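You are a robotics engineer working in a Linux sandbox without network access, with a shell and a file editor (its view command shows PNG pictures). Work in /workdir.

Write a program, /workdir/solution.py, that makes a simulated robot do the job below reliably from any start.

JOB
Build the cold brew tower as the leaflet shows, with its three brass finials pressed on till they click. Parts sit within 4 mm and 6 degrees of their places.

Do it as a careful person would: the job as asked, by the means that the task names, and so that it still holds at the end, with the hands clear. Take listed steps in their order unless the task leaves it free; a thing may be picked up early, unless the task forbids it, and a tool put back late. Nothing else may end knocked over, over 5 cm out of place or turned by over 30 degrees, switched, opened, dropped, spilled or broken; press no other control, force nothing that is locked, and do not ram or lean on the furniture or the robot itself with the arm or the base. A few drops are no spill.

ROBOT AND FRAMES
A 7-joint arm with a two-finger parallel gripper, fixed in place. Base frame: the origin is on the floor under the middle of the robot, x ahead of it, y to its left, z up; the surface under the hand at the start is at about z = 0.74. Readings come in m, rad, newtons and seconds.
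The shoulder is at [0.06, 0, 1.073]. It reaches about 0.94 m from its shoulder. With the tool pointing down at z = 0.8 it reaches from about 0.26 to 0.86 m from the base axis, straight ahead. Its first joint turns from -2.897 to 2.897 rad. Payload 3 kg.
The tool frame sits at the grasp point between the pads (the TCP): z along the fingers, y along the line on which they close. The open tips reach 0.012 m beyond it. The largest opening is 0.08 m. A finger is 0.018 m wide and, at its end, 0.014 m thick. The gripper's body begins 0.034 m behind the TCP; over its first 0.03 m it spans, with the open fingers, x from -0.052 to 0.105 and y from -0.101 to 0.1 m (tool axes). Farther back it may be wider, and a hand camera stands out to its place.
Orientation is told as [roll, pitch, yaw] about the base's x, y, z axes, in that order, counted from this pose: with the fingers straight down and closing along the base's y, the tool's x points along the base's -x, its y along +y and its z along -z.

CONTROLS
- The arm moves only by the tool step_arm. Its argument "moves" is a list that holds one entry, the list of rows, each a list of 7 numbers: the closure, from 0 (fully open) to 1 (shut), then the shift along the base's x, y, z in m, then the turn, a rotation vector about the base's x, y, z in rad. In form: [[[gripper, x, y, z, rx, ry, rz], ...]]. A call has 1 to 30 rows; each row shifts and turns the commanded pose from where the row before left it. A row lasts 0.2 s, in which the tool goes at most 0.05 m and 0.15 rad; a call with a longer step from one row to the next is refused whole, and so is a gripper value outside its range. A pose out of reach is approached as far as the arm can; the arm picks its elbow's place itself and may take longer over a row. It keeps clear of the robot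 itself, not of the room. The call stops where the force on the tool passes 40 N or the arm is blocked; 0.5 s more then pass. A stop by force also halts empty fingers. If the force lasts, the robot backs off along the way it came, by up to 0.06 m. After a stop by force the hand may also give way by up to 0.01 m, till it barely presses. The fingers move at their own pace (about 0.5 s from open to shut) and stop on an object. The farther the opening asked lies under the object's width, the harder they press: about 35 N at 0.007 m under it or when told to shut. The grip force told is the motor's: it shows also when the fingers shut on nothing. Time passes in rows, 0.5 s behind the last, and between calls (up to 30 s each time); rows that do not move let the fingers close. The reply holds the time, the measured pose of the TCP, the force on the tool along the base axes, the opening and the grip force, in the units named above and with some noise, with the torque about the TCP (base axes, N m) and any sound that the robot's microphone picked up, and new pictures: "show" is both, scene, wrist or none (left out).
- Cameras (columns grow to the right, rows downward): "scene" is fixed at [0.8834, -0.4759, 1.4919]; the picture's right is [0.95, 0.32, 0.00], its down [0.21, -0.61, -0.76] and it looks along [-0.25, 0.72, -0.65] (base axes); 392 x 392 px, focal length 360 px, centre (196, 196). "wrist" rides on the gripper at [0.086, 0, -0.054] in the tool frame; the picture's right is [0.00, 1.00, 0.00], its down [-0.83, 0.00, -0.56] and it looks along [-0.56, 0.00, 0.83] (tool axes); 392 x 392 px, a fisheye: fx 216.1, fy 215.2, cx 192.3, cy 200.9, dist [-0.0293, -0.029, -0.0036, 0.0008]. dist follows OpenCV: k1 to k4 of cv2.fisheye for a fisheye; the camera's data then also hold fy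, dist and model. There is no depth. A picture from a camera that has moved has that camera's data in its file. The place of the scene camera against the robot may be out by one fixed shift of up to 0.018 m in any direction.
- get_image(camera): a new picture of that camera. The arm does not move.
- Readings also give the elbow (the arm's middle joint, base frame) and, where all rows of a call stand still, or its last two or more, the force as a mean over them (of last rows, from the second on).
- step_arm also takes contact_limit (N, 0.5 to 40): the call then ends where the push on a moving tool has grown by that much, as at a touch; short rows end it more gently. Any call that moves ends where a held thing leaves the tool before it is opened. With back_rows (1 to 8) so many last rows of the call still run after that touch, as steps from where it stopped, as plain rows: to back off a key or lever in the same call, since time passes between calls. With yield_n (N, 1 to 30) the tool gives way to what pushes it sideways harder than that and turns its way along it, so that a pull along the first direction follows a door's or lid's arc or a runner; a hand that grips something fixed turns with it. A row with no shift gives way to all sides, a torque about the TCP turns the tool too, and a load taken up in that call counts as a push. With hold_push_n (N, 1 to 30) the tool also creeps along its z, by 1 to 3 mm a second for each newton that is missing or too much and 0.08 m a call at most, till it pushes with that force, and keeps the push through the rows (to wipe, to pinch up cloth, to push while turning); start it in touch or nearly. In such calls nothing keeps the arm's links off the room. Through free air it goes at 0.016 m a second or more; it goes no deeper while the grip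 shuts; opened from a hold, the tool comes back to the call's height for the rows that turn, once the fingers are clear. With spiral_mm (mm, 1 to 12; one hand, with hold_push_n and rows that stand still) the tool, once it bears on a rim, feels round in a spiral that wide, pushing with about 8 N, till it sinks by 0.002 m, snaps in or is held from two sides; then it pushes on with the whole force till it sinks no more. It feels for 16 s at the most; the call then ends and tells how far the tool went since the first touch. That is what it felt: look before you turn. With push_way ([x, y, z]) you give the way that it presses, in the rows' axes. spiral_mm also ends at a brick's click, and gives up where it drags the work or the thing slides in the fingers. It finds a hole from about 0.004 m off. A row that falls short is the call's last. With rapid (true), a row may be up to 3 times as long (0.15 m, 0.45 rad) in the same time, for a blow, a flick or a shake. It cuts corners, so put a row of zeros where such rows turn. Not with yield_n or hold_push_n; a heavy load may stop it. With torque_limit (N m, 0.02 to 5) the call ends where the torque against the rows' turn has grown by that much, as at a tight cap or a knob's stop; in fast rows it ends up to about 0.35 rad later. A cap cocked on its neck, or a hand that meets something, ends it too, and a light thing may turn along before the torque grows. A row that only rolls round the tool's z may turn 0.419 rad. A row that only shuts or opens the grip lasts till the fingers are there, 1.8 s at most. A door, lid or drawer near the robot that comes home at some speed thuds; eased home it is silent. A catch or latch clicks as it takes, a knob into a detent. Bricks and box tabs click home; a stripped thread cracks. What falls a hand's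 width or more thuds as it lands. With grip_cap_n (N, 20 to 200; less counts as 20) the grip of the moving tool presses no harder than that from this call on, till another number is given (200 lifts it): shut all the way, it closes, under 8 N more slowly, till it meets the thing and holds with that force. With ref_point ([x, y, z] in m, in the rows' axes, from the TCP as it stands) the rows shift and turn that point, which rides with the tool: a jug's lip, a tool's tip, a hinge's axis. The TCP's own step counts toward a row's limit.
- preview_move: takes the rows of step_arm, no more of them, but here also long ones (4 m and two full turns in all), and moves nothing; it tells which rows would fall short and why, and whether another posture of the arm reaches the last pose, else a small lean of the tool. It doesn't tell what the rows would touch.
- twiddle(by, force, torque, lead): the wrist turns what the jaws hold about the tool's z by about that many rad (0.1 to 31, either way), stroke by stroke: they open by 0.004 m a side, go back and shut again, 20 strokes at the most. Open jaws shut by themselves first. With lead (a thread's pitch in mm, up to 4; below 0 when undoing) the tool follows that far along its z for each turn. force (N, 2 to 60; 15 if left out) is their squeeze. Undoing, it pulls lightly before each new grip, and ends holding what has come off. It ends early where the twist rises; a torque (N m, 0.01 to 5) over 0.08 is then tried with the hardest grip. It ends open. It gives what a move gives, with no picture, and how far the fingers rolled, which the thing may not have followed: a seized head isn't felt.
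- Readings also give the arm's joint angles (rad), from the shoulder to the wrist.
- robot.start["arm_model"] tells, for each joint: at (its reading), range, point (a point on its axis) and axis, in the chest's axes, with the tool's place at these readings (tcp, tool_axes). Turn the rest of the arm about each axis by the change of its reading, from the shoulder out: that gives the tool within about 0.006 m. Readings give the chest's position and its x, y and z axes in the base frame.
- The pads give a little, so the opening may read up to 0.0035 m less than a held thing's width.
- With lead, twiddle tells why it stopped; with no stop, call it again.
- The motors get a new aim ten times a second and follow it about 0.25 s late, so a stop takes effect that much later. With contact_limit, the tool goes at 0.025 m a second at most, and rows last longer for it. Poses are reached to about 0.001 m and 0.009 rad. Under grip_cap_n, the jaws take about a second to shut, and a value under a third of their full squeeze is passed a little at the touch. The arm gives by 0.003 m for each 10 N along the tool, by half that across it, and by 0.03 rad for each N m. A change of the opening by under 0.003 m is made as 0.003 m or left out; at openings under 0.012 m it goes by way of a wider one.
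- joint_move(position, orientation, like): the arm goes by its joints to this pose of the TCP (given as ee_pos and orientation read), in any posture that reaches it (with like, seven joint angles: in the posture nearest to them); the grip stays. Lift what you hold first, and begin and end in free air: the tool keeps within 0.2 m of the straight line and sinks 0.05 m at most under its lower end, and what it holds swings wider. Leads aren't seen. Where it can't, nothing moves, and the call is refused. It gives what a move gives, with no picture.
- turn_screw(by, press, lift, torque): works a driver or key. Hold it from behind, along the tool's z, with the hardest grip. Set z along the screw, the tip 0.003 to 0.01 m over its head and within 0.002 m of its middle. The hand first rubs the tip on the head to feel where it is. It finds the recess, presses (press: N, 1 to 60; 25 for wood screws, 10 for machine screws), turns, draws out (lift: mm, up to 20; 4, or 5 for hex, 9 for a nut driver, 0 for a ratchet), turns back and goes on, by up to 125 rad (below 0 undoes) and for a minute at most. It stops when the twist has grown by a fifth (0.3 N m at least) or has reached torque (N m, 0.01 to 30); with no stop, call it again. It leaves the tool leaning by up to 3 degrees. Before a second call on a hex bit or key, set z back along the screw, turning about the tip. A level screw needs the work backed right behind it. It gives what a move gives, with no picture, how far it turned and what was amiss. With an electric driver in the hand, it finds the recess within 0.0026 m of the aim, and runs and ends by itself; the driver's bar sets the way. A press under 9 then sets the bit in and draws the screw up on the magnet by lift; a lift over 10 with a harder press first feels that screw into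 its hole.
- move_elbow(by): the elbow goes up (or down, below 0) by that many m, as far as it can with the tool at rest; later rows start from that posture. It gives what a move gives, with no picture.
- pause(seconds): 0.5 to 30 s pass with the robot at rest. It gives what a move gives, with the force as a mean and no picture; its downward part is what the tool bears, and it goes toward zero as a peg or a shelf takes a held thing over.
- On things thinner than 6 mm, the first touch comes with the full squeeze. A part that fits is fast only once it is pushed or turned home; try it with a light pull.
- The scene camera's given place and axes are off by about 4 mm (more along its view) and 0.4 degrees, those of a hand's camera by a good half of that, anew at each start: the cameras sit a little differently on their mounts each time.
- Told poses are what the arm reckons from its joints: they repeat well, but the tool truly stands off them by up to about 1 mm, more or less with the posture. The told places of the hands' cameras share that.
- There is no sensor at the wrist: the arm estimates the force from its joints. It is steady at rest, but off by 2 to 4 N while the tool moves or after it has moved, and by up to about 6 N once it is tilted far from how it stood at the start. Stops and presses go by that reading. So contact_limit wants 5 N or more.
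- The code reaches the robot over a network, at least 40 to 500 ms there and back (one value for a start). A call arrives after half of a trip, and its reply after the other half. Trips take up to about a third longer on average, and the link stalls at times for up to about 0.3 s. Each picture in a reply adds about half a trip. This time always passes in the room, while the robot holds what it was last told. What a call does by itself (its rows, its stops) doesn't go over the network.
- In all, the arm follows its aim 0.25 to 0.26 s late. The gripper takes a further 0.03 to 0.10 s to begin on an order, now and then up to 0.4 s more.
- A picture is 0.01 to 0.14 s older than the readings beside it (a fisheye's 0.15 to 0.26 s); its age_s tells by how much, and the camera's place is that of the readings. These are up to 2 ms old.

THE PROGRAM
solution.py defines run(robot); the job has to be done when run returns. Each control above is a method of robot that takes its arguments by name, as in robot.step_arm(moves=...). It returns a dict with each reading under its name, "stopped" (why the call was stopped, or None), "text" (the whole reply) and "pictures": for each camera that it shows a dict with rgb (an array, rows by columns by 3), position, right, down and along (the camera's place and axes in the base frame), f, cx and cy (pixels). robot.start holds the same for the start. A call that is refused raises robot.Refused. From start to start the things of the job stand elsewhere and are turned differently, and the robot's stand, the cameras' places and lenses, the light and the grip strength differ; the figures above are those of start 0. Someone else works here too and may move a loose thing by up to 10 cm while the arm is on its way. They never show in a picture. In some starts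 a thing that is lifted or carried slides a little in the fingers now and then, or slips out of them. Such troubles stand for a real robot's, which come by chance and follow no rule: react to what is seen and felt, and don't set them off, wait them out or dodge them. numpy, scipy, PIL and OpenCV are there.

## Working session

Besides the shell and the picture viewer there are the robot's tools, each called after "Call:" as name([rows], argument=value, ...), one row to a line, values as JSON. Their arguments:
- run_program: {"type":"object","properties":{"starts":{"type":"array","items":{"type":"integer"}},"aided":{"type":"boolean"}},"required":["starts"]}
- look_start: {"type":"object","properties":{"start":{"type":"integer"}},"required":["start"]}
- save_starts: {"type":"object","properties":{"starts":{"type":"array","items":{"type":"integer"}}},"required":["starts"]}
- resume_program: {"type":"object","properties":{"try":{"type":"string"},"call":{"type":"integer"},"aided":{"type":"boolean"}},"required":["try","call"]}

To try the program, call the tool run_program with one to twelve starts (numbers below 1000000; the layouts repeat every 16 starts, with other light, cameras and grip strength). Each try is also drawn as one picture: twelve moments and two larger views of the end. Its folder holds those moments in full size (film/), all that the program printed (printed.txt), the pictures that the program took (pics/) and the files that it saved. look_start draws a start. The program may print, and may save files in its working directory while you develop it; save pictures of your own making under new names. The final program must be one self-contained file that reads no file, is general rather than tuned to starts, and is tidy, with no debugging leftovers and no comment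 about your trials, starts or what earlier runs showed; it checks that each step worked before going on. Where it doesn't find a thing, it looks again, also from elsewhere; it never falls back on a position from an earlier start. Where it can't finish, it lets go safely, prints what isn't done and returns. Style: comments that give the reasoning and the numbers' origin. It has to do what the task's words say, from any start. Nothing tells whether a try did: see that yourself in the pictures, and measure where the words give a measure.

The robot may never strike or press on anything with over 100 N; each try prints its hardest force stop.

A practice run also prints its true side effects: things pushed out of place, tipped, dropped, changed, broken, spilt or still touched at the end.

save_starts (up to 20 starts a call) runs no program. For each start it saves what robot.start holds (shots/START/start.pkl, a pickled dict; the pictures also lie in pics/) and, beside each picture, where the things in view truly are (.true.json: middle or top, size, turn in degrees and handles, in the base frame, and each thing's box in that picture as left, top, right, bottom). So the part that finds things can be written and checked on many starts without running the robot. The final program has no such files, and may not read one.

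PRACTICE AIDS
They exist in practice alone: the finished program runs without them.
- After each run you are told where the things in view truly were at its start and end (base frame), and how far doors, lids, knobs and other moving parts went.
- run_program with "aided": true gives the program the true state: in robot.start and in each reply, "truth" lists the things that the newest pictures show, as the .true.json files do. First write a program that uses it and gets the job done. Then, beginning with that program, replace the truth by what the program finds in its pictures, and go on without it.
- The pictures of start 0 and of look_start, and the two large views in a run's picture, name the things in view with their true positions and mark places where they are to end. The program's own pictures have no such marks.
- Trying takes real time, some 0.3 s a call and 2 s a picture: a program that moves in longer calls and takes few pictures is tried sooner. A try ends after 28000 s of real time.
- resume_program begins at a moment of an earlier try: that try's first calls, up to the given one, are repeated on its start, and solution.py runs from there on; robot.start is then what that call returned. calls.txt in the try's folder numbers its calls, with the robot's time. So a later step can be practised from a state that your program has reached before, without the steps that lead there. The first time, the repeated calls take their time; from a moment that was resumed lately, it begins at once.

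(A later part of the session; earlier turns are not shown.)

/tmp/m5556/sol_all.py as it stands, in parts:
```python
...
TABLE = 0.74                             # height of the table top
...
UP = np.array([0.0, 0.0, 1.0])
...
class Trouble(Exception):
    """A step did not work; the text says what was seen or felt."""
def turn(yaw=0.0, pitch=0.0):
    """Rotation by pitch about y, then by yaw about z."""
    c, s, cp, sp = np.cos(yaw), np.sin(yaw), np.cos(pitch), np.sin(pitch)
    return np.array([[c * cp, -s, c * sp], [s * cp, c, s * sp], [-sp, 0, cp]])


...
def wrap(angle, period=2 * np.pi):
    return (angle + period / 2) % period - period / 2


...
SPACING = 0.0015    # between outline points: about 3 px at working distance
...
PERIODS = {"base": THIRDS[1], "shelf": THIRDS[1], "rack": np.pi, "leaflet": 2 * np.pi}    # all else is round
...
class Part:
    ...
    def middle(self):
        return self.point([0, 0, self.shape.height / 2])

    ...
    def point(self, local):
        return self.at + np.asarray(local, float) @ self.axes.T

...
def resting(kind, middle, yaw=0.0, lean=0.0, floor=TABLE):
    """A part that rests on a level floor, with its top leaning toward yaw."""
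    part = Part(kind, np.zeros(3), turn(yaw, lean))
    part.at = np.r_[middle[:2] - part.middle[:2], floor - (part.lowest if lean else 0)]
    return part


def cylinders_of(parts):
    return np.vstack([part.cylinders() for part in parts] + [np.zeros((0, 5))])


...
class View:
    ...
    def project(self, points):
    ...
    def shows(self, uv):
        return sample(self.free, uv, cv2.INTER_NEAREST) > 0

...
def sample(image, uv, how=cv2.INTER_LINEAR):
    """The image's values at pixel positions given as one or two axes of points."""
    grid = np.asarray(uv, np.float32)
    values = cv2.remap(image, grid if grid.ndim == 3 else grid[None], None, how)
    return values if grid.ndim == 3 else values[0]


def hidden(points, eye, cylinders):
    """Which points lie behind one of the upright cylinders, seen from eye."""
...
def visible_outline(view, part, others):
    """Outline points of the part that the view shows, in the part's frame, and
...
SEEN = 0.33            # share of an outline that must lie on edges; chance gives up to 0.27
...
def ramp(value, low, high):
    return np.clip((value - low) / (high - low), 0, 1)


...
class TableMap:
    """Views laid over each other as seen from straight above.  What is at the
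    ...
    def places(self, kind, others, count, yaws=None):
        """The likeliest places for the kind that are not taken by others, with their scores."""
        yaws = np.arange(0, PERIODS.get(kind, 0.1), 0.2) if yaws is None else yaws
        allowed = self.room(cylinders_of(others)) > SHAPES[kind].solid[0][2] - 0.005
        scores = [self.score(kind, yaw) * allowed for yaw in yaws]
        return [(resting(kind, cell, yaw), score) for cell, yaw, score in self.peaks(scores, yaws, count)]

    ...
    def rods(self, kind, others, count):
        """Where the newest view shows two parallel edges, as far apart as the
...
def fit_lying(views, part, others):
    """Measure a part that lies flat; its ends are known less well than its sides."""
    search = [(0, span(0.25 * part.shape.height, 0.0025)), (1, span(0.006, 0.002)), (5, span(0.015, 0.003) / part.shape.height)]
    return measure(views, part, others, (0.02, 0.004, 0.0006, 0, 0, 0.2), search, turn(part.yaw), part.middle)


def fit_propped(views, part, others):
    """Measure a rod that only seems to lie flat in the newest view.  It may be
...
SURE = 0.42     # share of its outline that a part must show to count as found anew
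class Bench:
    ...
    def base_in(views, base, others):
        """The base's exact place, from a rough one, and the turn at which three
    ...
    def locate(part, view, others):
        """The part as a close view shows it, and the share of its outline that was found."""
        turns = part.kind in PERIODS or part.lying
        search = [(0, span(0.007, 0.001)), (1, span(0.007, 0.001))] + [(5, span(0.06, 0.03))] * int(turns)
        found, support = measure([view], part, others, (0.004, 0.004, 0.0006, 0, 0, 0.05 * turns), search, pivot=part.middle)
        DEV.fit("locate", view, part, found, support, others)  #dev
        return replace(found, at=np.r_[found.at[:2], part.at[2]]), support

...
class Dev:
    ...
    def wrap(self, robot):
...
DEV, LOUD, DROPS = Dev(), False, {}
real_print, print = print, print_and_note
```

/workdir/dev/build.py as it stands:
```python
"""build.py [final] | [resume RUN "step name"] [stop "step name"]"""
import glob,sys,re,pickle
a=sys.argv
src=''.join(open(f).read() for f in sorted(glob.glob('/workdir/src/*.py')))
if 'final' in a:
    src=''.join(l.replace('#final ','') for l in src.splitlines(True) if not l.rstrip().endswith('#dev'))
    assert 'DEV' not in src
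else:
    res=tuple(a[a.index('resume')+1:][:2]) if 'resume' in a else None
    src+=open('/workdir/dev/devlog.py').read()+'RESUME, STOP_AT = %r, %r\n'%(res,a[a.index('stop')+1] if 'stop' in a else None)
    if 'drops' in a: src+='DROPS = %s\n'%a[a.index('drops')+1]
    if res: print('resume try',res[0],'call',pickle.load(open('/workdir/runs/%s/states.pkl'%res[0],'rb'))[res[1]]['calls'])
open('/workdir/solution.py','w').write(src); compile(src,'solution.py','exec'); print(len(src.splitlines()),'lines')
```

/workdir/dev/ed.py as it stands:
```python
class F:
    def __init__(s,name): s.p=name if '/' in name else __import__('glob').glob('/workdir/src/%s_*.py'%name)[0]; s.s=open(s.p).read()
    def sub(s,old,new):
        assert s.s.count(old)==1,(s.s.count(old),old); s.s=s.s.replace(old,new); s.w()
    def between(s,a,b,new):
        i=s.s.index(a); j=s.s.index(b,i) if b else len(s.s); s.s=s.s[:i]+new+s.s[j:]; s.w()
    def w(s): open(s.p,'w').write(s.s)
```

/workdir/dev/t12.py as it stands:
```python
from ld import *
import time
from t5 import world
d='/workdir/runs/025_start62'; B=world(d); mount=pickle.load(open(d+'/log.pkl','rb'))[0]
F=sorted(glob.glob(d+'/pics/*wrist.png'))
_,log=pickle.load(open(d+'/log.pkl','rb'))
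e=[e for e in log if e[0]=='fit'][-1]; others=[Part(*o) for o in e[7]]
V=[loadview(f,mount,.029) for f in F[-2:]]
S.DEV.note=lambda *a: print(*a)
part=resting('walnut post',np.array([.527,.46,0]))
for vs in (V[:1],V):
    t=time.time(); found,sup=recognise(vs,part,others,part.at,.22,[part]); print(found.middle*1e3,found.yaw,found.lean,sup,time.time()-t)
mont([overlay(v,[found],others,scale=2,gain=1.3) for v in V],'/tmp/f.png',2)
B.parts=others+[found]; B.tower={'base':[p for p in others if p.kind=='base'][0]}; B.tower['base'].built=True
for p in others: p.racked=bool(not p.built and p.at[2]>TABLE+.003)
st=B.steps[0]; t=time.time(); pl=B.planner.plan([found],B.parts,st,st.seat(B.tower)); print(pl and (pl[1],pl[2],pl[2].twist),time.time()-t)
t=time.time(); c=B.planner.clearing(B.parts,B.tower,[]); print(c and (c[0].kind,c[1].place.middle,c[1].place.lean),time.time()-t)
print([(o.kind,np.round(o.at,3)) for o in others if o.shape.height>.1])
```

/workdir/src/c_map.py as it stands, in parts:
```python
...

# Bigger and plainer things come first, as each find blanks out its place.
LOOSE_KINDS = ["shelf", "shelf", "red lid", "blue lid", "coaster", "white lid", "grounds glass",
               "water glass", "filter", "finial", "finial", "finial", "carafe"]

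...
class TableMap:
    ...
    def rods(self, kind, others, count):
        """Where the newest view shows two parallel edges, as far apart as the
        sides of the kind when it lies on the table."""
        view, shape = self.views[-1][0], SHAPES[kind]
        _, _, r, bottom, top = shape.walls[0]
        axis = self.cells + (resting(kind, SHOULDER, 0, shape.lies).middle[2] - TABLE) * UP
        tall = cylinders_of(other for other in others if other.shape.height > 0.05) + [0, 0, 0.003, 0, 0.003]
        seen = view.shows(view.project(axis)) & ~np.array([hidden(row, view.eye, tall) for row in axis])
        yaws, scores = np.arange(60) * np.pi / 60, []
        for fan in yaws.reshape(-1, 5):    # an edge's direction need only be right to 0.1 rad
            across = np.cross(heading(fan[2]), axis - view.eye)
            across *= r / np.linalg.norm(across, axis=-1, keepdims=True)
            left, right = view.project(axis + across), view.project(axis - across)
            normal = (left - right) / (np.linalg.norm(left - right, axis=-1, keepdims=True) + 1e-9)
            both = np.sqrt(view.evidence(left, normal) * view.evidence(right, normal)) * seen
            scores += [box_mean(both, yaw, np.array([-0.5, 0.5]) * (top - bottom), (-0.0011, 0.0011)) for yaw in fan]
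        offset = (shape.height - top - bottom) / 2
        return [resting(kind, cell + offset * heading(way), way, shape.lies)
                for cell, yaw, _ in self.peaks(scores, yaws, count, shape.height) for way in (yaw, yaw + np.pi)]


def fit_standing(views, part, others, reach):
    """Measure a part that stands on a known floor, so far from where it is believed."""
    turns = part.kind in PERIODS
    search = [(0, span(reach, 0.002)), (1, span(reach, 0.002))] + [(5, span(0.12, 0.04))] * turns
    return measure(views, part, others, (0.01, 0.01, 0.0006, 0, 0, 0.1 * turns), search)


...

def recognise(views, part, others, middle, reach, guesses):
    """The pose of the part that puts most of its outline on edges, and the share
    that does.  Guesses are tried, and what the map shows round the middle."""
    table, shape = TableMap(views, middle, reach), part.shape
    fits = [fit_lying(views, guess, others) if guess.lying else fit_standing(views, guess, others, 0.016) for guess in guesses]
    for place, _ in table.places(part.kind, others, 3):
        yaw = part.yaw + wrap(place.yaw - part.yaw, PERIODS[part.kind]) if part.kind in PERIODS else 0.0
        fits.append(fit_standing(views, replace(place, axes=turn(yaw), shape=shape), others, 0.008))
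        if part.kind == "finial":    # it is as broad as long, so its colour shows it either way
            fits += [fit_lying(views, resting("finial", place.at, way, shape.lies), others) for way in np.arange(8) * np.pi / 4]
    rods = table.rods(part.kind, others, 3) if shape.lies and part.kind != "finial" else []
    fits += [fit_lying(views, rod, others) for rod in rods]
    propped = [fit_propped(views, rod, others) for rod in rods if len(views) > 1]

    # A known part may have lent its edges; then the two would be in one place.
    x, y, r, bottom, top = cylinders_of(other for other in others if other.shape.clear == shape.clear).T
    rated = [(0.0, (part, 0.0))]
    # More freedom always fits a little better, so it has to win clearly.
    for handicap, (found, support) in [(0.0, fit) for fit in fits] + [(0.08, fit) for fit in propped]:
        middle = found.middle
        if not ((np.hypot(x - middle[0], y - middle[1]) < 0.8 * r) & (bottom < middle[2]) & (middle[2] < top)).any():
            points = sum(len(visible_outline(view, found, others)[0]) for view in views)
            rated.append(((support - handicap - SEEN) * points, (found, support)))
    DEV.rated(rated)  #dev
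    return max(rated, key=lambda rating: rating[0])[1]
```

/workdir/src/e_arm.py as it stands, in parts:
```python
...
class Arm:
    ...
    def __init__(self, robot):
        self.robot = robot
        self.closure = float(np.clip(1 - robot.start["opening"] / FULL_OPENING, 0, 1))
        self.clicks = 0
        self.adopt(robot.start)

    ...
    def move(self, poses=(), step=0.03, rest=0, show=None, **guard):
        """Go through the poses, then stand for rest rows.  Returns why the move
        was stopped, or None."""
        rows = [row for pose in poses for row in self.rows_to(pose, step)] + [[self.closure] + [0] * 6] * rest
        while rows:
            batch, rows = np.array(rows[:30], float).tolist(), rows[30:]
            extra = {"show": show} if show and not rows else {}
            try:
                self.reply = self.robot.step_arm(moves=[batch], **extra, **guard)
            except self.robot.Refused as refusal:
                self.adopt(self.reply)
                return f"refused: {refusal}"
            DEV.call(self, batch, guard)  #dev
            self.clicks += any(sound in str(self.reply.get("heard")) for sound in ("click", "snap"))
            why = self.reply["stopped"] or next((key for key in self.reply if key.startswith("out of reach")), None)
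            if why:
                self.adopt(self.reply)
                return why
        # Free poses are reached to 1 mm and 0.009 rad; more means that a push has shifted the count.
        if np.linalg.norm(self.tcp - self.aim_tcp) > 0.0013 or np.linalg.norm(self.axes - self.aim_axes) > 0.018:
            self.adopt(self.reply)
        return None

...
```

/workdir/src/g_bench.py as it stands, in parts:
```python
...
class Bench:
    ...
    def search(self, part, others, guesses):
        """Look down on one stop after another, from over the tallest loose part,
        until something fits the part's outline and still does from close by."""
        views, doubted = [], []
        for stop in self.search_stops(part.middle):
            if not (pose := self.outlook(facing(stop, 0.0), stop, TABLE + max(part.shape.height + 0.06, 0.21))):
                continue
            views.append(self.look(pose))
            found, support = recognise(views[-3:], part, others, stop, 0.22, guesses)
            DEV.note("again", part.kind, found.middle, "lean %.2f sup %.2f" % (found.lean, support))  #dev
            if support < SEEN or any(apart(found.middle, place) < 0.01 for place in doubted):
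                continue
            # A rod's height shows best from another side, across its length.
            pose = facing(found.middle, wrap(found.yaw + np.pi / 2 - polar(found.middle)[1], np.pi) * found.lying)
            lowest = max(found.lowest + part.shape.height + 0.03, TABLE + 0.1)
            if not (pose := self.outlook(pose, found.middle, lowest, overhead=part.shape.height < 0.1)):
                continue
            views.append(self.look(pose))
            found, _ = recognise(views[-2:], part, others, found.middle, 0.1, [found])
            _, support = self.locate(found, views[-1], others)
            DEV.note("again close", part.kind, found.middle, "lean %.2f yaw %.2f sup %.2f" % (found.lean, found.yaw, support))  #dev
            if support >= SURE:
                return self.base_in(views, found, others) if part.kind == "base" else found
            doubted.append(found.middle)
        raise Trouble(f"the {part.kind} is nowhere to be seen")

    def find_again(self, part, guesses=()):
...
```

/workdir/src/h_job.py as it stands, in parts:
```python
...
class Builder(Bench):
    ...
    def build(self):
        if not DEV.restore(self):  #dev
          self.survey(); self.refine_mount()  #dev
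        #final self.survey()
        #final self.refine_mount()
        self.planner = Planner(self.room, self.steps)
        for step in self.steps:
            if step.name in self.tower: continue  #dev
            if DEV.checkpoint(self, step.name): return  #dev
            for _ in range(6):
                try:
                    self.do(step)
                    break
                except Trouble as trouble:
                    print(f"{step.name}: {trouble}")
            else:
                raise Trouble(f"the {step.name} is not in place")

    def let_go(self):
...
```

```bash
cd /workdir && grep -E "(locate|placed|ref) +walnut" runs/026_start44/notes.txt runs/027_start44/notes.txt | cut -c6-80; cd dev && python3 fits.py /workdir/runs/027_start44 walnut locate,ref,hand,touch 260 2:8
```

```text
026_start44/notes.txt:  128   locate walnut post   sup 0.65 d [-1.1 -0.7  0
026_start44/notes.txt:  134   ref    walnut post   sup 0.63 d [-0.1 -0.3  0
026_start44/notes.txt:  161   placed walnut post   sup 0.53 d [-0.2 -0.2 -0
026_start44/notes.txt:  168   locate walnut post   sup 0.69 d [-1.2 -0.4 -0
026_start44/notes.txt:  175   ref    walnut post   sup 0.68 d [ 0.2 -0.3 -0
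026_start44/notes.txt:  205   placed walnut post   sup 0.42 d [-0.4 -0.2 -0
026_start44/notes.txt:  212   locate walnut post   sup 0.66 d [-1.1 -0.9 -0
026_start44/notes.txt:  219   ref    walnut post   sup 0.60 d [-0.4 -1.   0
026_start44/notes.txt:  251   placed walnut post   sup 0.49 d [-0.   0.1 -0
027_start44/notes.txt:  128   locate walnut post   sup 0.66 d [-0.7 -0.7 -0
027_start44/notes.txt:  130   locate walnut post   sup 0.66 d [-0.   0.  -0
027_start44/notes.txt:  138   ref    walnut post   sup 0.76 d [-0.2 -0.1  0
027_start44/notes.txt:  164   locate walnut post   sup 0.47 d [ 0.2  0.1 -0
027_start44/notes.txt:  182   locate walnut post   sup 0.49 d [-0.4 -0.6 -0
027_start44/notes.txt:  186   locate walnut post   sup 0.50 d [-0.4  0.9  0
027_start44/notes.txt:  191   ref    walnut post   sup 0.39 d [ 0.3 -0.   1
027_start44/notes.txt:  226   placed walnut post   sup 0.49 d [ 0.9 -0.2 -0
027_start44/notes.txt:  238   locate walnut post   sup 0.67 d [-1.1 -0.9 -0
027_start44/notes.txt:  240   locate walnut post   sup 0.67 d [ 0.2 -0.2 -0
027_start44/notes.txt:  246   ref    walnut post   sup 0.68 d [-0.7 -0.   0
027_start44/notes.txt:  276   placed walnut post   sup 0.43 d [-0.7 -0.1 -0
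027_start44/notes.txt:  283   locate walnut post   sup 0.67 d [-0.8 -1.  -0
027_start44/notes.txt:  285   locate walnut post   sup 0.66 d [ 0.  -0.4 -0
027_start44/notes.txt:  291   ref    walnut post   sup 0.70 d [-0.1 -0.3  0
027_start44/notes.txt:  322   placed walnut post   sup 0.50 d [ 0.  -0.6 -0
6
```

View /tmp/f.png

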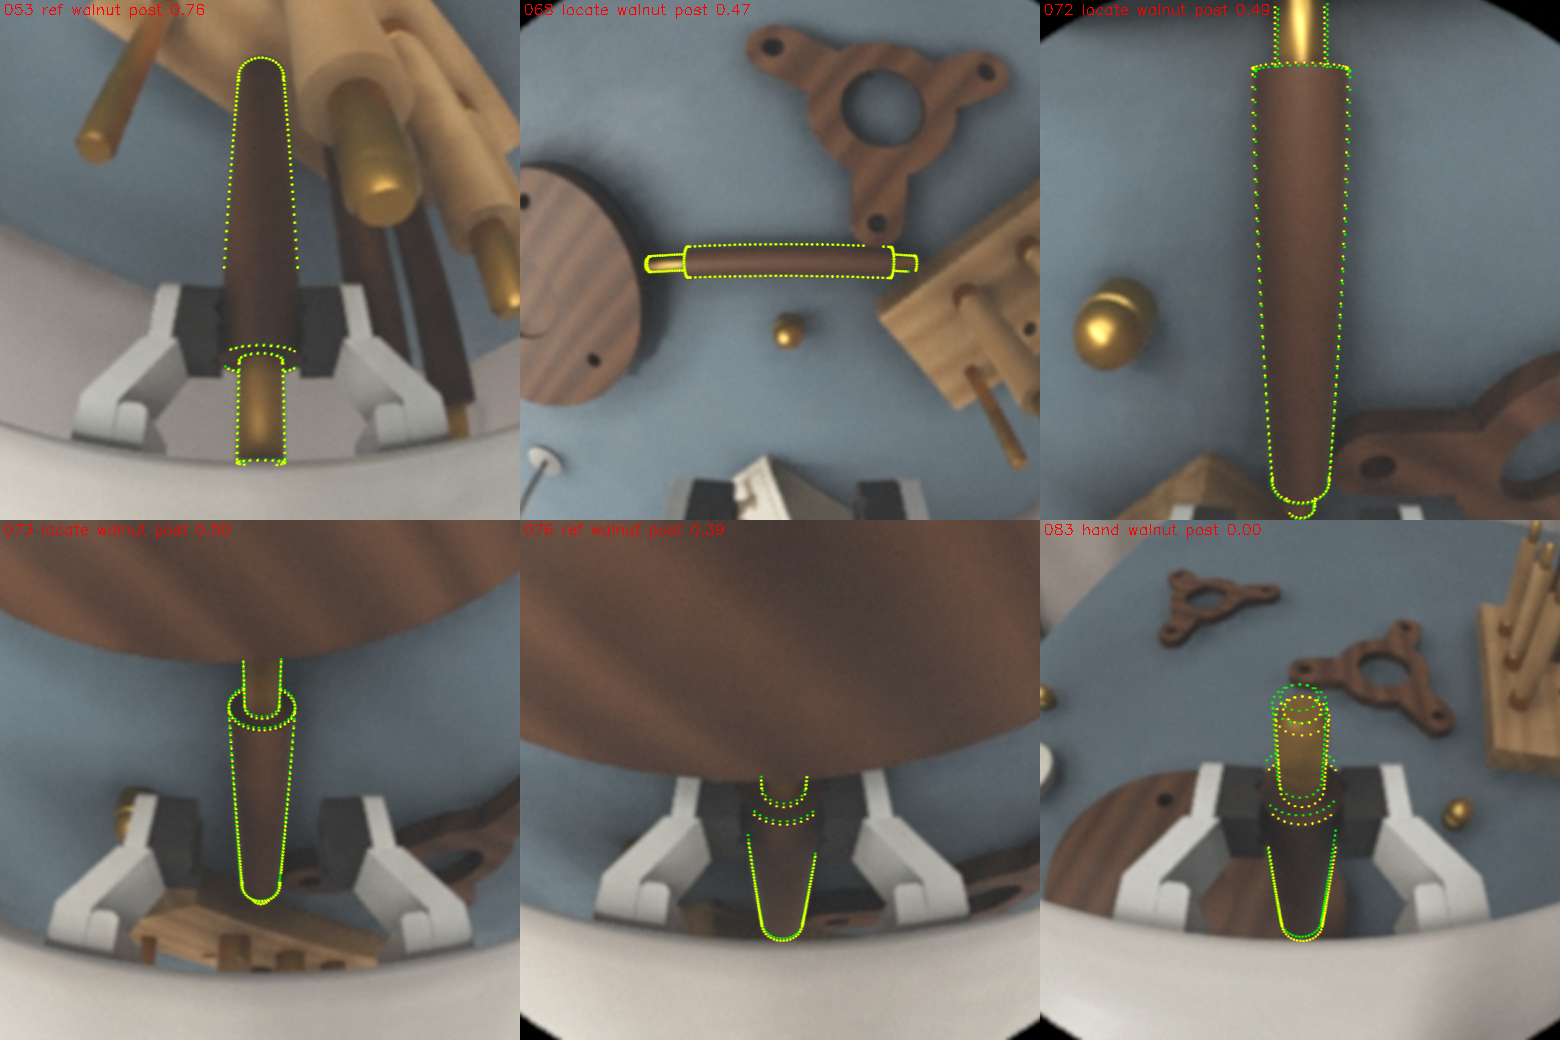

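```bash
cd /workdir/dev
python3 - <<'E'
from ed import F
f=F('c')
f.sub('''def fit_standing(''','''    def warmth_along(self, rod, others):
        """For the points of a rod's axis that the views show: 1 where the colour is
        that of wood or brass, -1 where it is the table's."""
        axis, signs = rod.point(np.arange(0.001, rod.shape.height, SPACING)[:, None] * UP), []
        for view, colours in self.views:
            seen = view.shows(view.project(axis)) & ~hidden(axis, view.eye, cylinders_of(others))
            signs.append(2 * ramp(sample(colours, view.project(axis))[seen, 0], 0.08, 0.25) - 1)
        return np.concatenate(signs)


def fit_standing(''')
f.s=f.s.replace("for way in (yaw, yaw + np.pi)]\n\n\n    def warmth","for way in (yaw, yaw + np.pi)]\n\n    def warmth"); f.w()
f.between('def recognise(',None,'''def can_be(part, others):
    """Whether a part could rest so.  A known part may have lent it its edges, and
    then the two are in one place; and a propped rod needs something to lean on."""
    x, y, r, bottom, top = cylinders_of(other for other in others if other.shape.clear == part.shape.clear).T
    axis = part.point(np.linspace(0, part.shape.height, 21)[:, None] * UP)
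    out = np.hypot(axis[:, :1] - x, axis[:, 1:2] - y) - r
    over = np.maximum(axis[:, 2:] - top, bottom - axis[:, 2:])
    if (np.maximum(out + 0.2 * r, over)[10] < 0).any() or part.lowest < TABLE - 0.004:
        return False
    flat = abs(part.lean - (part.shape.lies or 0)) < 0.03 and part.lowest < TABLE + 0.004
    return flat or not part.lying or np.maximum(out, over).min() < part.shape.width / 2 + 0.004


def recognise(views, part, others, middle, reach, guesses):
    """The pose of the part that puts most of its outline on edges, and the share
    that does.  Guesses are tried, and what the map shows round the middle."""
    table, shape = TableMap(views, middle, reach), part.shape
    fits = [fit_lying(views, guess, others) if guess.lying else fit_standing(views, guess, others, 0.016) for guess in guesses]
    for place, _ in table.places(part.kind, others, 3):
        yaw = part.yaw + wrap(place.yaw - part.yaw, PERIODS[part.kind]) if part.kind in PERIODS else 0.0
        fits.append(fit_standing(views, replace(place, axes=turn(yaw), shape=shape), others, 0.008))
        if part.kind == "finial":    # it is as broad as long, so its colour shows it either way
            fits += [fit_lying(views, resting("finial", place.at, way, shape.lies), others) for way in np.arange(8) * np.pi / 4]
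    for rod in table.rods(part.kind, others, 3) if shape.lies and part.kind != "finial" else ():
        fits.append(fit_lying(views, rod, others))
        if len(views) > 1 and not shape.clear:
            # More freedom always fits a little better, so it has to win clearly.
            found, support = fit_propped(views, rod, others)
            fits.append((found, support - 0.06))
    rated = [(10.0, (part, 0.0))]    # under 10 points more than chance prove nothing
    for found, support in (fit for fit in fits if can_be(fit[0], others)):
        points = sum(len(visible_outline(view, found, others)[0]) for view in views)
        if part.kind in RODS and points:
            # Their edges are weak in their own shadow.  Their colour makes up for
            # that, and tells the long pin from the short tenon.
            support += 0.4 * table.warmth_along(found, others).sum() / points - 0.06
        rated.append(((support - SEEN) * points, (found, support)))
    DEV.rated(rated)  #dev
    return max(rated, key=lambda rating: rating[0])[1]
''')
f.sub('''LOOSE_KINDS = [''','''RODS = ("walnut post", "beech post", "needle")
LOOSE_KINDS = [''')
f.s=f.s.replace('''# Bigger and plainer things come first, as each find blanks out its place.
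RODS = ("walnut post", "beech post", "needle")
''','''RODS = ("walnut post", "beech post", "needle")
# Bigger and plainer things come first, as each find blanks out its place.
'''); f.w()
f=F('g')
f.sub('''            found, _ = recognise(views[-2:], part, others, found.middle, 0.1, [found])
            _, support = self.locate(found, views[-1], others)
''','''            doubted.append(found.middle)
            found, support = recognise(views[-2:], part, others, found.middle, 0.1, [found])
''')
f.sub('''            if support >= SURE:
                return self.base_in(views, found, others) if part.kind == "base" else found
            doubted.append(found.middle)
''','''            if support >= SURE and self.locate(found, views[-1], others)[1] >= SEEN:
                return self.base_in(views, found, others) if part.kind == "base" else found
''')
f=F('e')
f.sub("        self.clicks = 0\n","        self.clicks = self.crashes = 0\n")
f.sub('''            why = self.reply["stopped"] or''','''            self.crashes += "crash" in str(self.reply.get("heard"))
            why = self.reply["stopped"] or''')
f=F('h')
f.sub('''                    print(f"{step.name}: {trouble}")
''','''                    print(f"{step.name}: {trouble}")
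                if self.arm.crashes:
                    raise Trouble("a glass has broken")
''')
E
python3 t12.py | head -4; cd .. && python3 dev/build.py drops '{"walnut post 1":[(0.05,0)],"walnut post 2":[(0.2,0.09)],"carafe":[(0.05,-0.03)],"lower shelf":[(0.15,0.03)],"filter":[(0.12,-0.06)],"beech post 1":[(0.08,0)],"beech post 2":[(0.2,0.09)],"finial 1":[(0.15,-0.06)],"needle":[(0.15,0.09)],"blue lid":[(0.3,0.06)]}'
```

```text
  rated 89/0.77(0.432 0.515 0.750 y2.92 l1.57) 68/0.66(0.442 0.513 0.749 y-0.23 l1.57) 17/0.79(0.475 0.674 0.821 y-0.00 l0.00) 16/0.40(0.435 0.512 0.821 y-0.00 l0.00)
[431.738 515.167 749.542] 2.9164926338330797 1.5707963267948966 0.7727149955708625 0.8442697525024414
  rated 163/0.73(0.432 0.515 0.749 y2.92 l1.57) 163/0.73(0.432 0.515 0.749 y2.92 l1.57) 117/0.60(0.441 0.513 0.749 y-0.23 l1.57) 117/0.60(0.441 0.513 0.749 y-0.23 l1.57)
[431.595 515.447 749.191] 2.9167790103868256 1.5707963267948966 0.729407924298448 3.7646071910858154
2225 lines
```

Call:
run_program(starts=[44,35])

```text
start 44: the program ran to its end; ended at 1679 s after 664 calls; force stops 0; side effects: tower filter was dropped, not set down; tower needle was dropped, not set down; tower shelf1 was dropped, not set down; tower high2 was dropped, not set down; picture: runs/028_start44/film.png
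truly, at the start (base frame, m): round tower base middle [0.524, 0.312, 0.753], turned -48.0 degrees; long walnut post middle [0.498, 0.722, 0.829], turned -50.0 degrees; short beech post middle [0.476, 0.671, 0.825], turned -50.0 degrees; long walnut post middle [0.531, 0.684, 0.829], turned -50.0 degrees; short beech post middle [0.508, 0.633, 0.825], turned -50.0 degrees; long walnut post middle [0.563, 0.646, 0.829], turned -50.0 degrees; short beech post middle [0.54, 0.594, 0.825], turned -50.0 degrees; three-armed shelf middle [0.423, 0.53, 0.746], turned 147.0 degrees; three-armed shelf middle [0.245, 0.454, 0.746], turned -145.0 degrees; cork coaster middle [0.438, 0.118, 0.748], turned -53.0 degrees; straight glass carafe middle [0.578, 0.15, 0.776], turned -52.0 degrees; white drip lid middle [0.37, 0.24, 0.748], turned 165.0 degrees; short grounds glass middle [0.725, -0.139, 0.768], turned 60.0 degrees; stemmed steel filter middle [0.698, 0.246, 0.78], turned 72.0 degrees; red shower lid middle [0.738, 0.006, 0.748], turned 63.0 degrees; tall water glass middle [0.558, 0.0, 0.777], turned 48.0 degrees
truly, at the end (base frame, m): round tower base middle [0.524, 0.312, 0.753], turned -48.0 degrees; long walnut post middle [0.538, 0.245, 0.831], turned -91.0 degrees; short beech post middle [0.538, 0.245, 0.959], turned -81.0 degrees; long walnut post middle [0.459, 0.333, 0.831], turned -125.0 degrees; short beech post middle [0.575, 0.358, 0.959], turned -97.0 degrees; long walnut post middle [0.575, 0.358, 0.831], turned -97.0 degrees; short beech post middle [0.459, 0.333, 0.959], turned -58.0 degrees; three-armed shelf middle [0.508, 0.317, 1.004], turned 72.0 degrees; three-armed shelf middle [0.528, 0.295, 0.892], turned -168.0 degrees; cork coaster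 middle [0.525, 0.313, 0.77], turned -27.0 degrees; straight glass carafe middle [0.524, 0.312, 0.81], turned -3.0 degrees; white drip lid middle [0.524, 0.312, 0.848], turned 170.0 degrees; short grounds glass middle [0.524, 0.312, 0.906], turned 106.0 degrees; stemmed steel filter middle [0.524, 0.312, 0.923], turned 88.0 degrees; red shower lid middle [0.525, 0.312, 0.936], turned 96.0 degrees; tall water glass middle [0.525, 0.312, 1.027], turned 82.0 degrees
   58   !! outline grounds glass [ 0.726 -0.14   0.74 ] 0.42
  144   !! DROP walnut post 1 [0.564 0.646 0.826] None
walnut post 1: the walnut post slipped out of the fingers
  157 again close walnut post [0.564 0.647 0.828] lean 0.00 yaw -0.00 sup 0.82
  230   !! DROP walnut post 2 [0.53  0.595 0.94 ] thud, thud
walnut post 2: the walnut post slipped out of the fingers
  253 again close walnut post [0.526 0.477 0.749] lean 1.57 yaw 1.09 sup 0.72
  294 SLID walnut post touch [-0.473 -0.419  2.024] [-4, -4, 2, -2]
  324 again close walnut post [0.234 0.685 0.749] lean 1.57 yaw -0.23 sup 0.60
  364 SLID walnut post hand [ 1.279 -0.664  0.68 ] [-2, -2, 4, 0]
carafe: the carafe slipped out of the fingers
lower shelf: the shelf slipped out of the fingers
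filter: the filter slipped out of the fingers
beech post 1: the beech post slipped out of the fingers
beech post 2: the beech post slipped out of the fingers
finial 1: the finial slipped out of the fingers
needle: the needle slipped out of the fingers
blue lid: the blue lid slipped out of the fingers
The tower is built.
built 21 clicks 3

start 35: the program ran to its end; ended at 1255 s after 791 calls; force stops 0; side effects: none; picture: runs/028_start35/film.png
truly, at the start (base frame, m): round tower base middle [0.575, 0.424, 0.753], turned 51.0 degrees; long walnut post middle [0.34, 0.65, 0.829], turned -23.0 degrees; short beech post middle [0.343, 0.594, 0.825], turned -23.0 degrees; long walnut post middle [0.386, 0.63, 0.829], turned -23.0 degrees; short beech post middle [0.389, 0.575, 0.825], turned -23.0 degrees; long walnut post middle [0.432, 0.611, 0.829], turned -23.0 degrees; short beech post middle [0.435, 0.555, 0.825], turned -23.0 degrees; three-armed shelf middle [0.31, 0.388, 0.746], turned 49.0 degrees; three-armed shelf middle [0.128, 0.513, 0.746], turned -13.0 degrees; cork coaster middle [0.651, -0.117, 0.748], turned -78.0 degrees; straight glass carafe middle [0.665, 0.0, 0.776], turned -168.0 degrees; white drip lid middle [0.537, 0.036, 0.748], turned -150.0 degrees; short grounds glass middle [0.686, 0.092, 0.768], turned -45.0 degrees; stemmed steel filter middle [0.61, 0.116, 0.78], turned 12.0 degrees; red shower lid middle [0.355, 0.202, 0.748], turned -132.0 degrees; tall water glass middle [0.729, 0.167, 0.777], turned 69.0 degrees
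truly, at the end (base frame, m): round tower base middle [0.654, 0.368, 0.753], turned 52.0 degrees; long walnut post middle [0.339, 0.651, 0.829], turned -23.0 degrees; short beech post middle [0.342, 0.595, 0.825], turned -23.0 degrees; long walnut post middle [0.717, 0.393, 0.831], turned -5.0 degrees; short beech post middle [0.388, 0.575, 0.825], turned -23.0 degrees; long walnut post middle [0.548, 0.525, 0.758], turned 99.0 degrees; short beech post middle [0.434, 0.556, 0.825], turned -23.0 degrees; three-armed shelf middle [0.31, 0.388, 0.746], turned 49.0 degrees; three-armed shelf middle [0.128, 0.513, 0.746], turned -13.0 degrees; cork coaster middle [0.651, -0.117, 0.748], turned -78.0 degrees; straight glass carafe middle [0.665, 0.0, 0.776], turned -168.0 degrees; white drip lid middle [0.537, 0.036, 0.748], turned -150.0 degrees; short grounds glass middle [0.686, 0.092, 0.768], turned -45.0 degrees; stemmed steel filter middle [0.61, 0.116, 0.78], turned 12.0 degrees; red shower lid middle [0.355, 0.202, 0.748], turned -132.0 degrees; tall water glass middle [0.729, 0.167, 0.777], turned 69.0 degrees
   98 again close base [0.653 0.368 0.753] lean 0.00 yaw 0.14 sup 0.71
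walnut post 1: the fingers did not get down round the walnut post
  176   !! DROP walnut post 1 [0.431 0.612 0.826] None
walnut post 1: the walnut post slipped out of the fingers
  188 again close walnut post [0.432 0.611 0.829] lean 0.00 yaw -0.00 sup 0.80
  252   !! DROP walnut post 2 [0.492 0.545 0.94 ] thud
walnut post 2: the walnut post slipped out of the fingers
  266 again close walnut post [0.548 0.53  0.75 ] lean 1.57 yaw -0.61 sup 0.81
  326   !! pushed [ 0.21   0.491 12.559] [-2.4, 1.9, 10.3]
  327   !! peck walnut post 2 12.5593
  336   !! pushed [ 0.195  0.282 12.817] [-1.8, 1.0, 9.0]
walnut post 2: the walnut post does not come to rest in its place
walnut post 2: the walnut post does not come to rest in its place
walnut post 2: the walnut post does not come to rest in its place
walnut post 2: the walnut post does not come to rest in its place
walnut post 2: the walnut post does not come to rest in its place
Not done: the walnut post 2 is not in place; still to be placed: walnut post 2, walnut post 3, coaster, carafe, white lid, lower shelf, grounds glass, filter, red lid, beech post 1, beech post 2, beech post 3, upper shelf, finial 1, finial 2, finial 3, water glass, needle, blue lid
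built 2 clicks 0
```

```bash
cd /workdir && sed -n '/DROP walnut post 2/,$p' runs/028_start35/notes.txt | cut -c1-210 | grep -v "elbow\|locate \(shelf\|finial\)" | head -42; grep -n "PRINT" runs/028_start35/notes.txt | cut -c1-100; grep -B6 "did not get down" runs/028_start35/notes.txt | cut -c1-150
```

```text
  252   !! DROP walnut post 2 [0.492 0.545 0.94 ] thud
PRINT walnut post 2: the walnut post slipped out of the fingers
  262   rated 81/0.85(0.548 0.531 0.749 y-0.61 l1.57) 74/0.79(0.542 0.535 0.749 y2.53 l1.57) 35/0.59(0.536 0.547 0.749 y-0.62 l1.57) 15/0.71(0.300 0.715 0.821 y-0.00 l0.00)
  262 again walnut post [0.548 0.531 0.749] lean 1.57 sup 0.85
  266   rated 155/0.81(0.548 0.530 0.750 y-0.61 l1.57) 154/0.81(0.548 0.530 0.749 y-0.61 l1.57) 153/0.81(0.548 0.531 0.749 y-0.61 l1.57) 145/0.80(0.542 0.535 0.749 y2.53 l1.57)
  266 again close walnut post [0.548 0.53  0.75 ] lean 1.57 yaw -0.61 sup 0.81
  266   locate walnut post   sup 0.63 d [-0.1 -0.4  0.1] [-0. -0.  3.]
  266 plan walnut post r 0.71 twist -1.41 pitch -1.05 lower 0.04
  281   locate walnut post   sup 0.42 d [-6.1 -8.9  0.1] [-0. -0. 76.]
  283   locate walnut post   sup 0.44 d [-0.3  1.1 -0.3] [-0.  0. -7.]
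  287 gripped walnut post 0.0178 34.5 servo 0.5
  287   ref    walnut post   sup 0.36 d [-0.   0.1 -0. ] [-0.  0.  0.]
  312   hand   walnut post   sup 0.00 d [-0.   0.1 -0. ] [0. 0. 0.] pts [-2, -2, -5, -11]
  312   hover  base          sup 0.79 d [-1.4  0.8 -0.4] [ 0.  0. -0.]
  321 miss [ 0.398  0.391 19.659] servo 0.9 0.5 0.8 0.7 0.6 0.4
  324 down stopped in row 9:  [ 0.012  0.385 12.659] [-0.8, 2.2, 2.1]
  326   !! pushed [ 0.21   0.491 12.559] [-2.4, 1.9, 10.3]
  327   touch  walnut post   sup 0.00 d [ 0.  -0.4 -0. ] [0. 0. 0.] pts [-2, -2, -5, -10]
  327   !! peck walnut post 2 12.5593
  330   hand   walnut post   sup 0.00 d [-0.  -0.2  0. ] [0. 0. 0.] pts [-2, -2, -4, -2]
  330   hover  base          sup 0.74 d [-0.  -0.  -0.5] [ 0.  0. -1.]
  332 miss [-0.23  -0.041 18.872] servo 0.2
  334 down stopped in row 8:  [ 0.283  0.058 12.772] [-3.0, 0.9, 3.0]
  336   !! pushed [ 0.195  0.282 12.817] [-1.8, 1.0, 9.0]
  337   touch  walnut post   sup 0.00 d [ 0.  -0.4  0. ] [0. 0. 0.] pts [-1, -1, -4, -6]
  337   !! peck walnut post 2 12.804
  340   hand   walnut post   sup 0.00 d [-0.  -0.1 -0. ] [0. 0. 0.] pts [-2, -2, -2, -10]
  340   hover  base          sup 0.77 d [-0.1 -0.1 -0.5] [-0. -0. -3.]
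  344 miss [ 0.321  0.067 18.593] servo 1.5 0.4 0.3
  346 down stopped in row 7:  [-0.278  0.663 12.792] [-2.1, 1.5, 0.9]
  348   !! pushed [ 0.058  1.178 12.495] [-3.0, 1.2, 9.5]
  349   touch  walnut post   sup 0.00 d [ 0.  -0.5 -0. ] [0. 0. 0.] pts [-1, -1, -2, -9]
  349   !! peck walnut post 2 12.4938
  352   hand   walnut post   sup 0.00 d [-0.  -0.4  0. ] [0. 0. 0.] pts [-2, -2, -5, -10]
  352   hover  base          sup 0.77 d [ 0.3  0.1 -0.6] [0. 0. 1.]
  355 miss [-0.028 -0.314 18.548] servo 1.1 0.3
  358 down stopped in row 9:  [-0.091 -1.007 12.547] [-1.0, 3.5, 2.3]
  360   !! pushed [ 0.174 -0.919 12.448] [-2.2, 2.7, 8.1]
  361   touch  walnut post   sup 0.00 d [-0.  -0.3  0. ] [0. 0. 0.] pts [-2, -2, -5, -10]
  361   !! peck walnut post 2 12.4475
  364   hand   walnut post   sup 0.00 d [ 0.  -0.3  0. ] [0. 0. 0.] pts [-3, -3, -6, -10]
  364   hover  base          sup 0.76 d [-0.1 -0.1 -0.4] [ 0. -0.  0.]
43:PRINT walnut post 1: the fingers did not get down round the walnut post
50:PRINT walnut post 1: the walnut post slipped out of the fingers
75:PRINT walnut post 2: the walnut post slipped out of the fingers
216:PRINT walnut post 2: the walnut post does not come to rest in its place
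393:PRINT walnut post 2: the walnut post does not come to rest in its place
469:PRINT walnut post 2: the walnut post does not come to rest in its place
542:PRINT walnut post 2: the walnut post does not come to rest in its place
615:PRINT walnut post 2: the walnut post does not come to rest in its place
689:PRINT Not done: the walnut post 2 is not in place; still to be placed: walnut post 2, walnut pos
  142   locate base          sup 0.82 d [ 0.3  0.1 -0.1] [ -0.   0. -44.]
  142 calibrated [-1.338 -3.122  1.221 -0.949 -2.699 -4.119  0.112] [0.653 0.368 0.74 ] 0.3824 0.8655
  142 === walnut post 1 (call 44)
  142 plan walnut post r 0.72 twist -0.70 pitch 0.00 lower 0.00
  153   locate walnut post   sup 0.69 d [-0.6 -1.4 -0.3] [0. 0. 0.]
  154   locate walnut post   sup 0.66 d [ 0.2 -0.1 -0.4] [0. 0. 0.]
PRINT walnut post 1: the fingers did not get down round the walnut post
```

```bash
cd /workdir/dev && python3 fits.py /workdir/runs/028_start35 walnut locate,ref,hand,touch 300 14:23
```

```text
9
```

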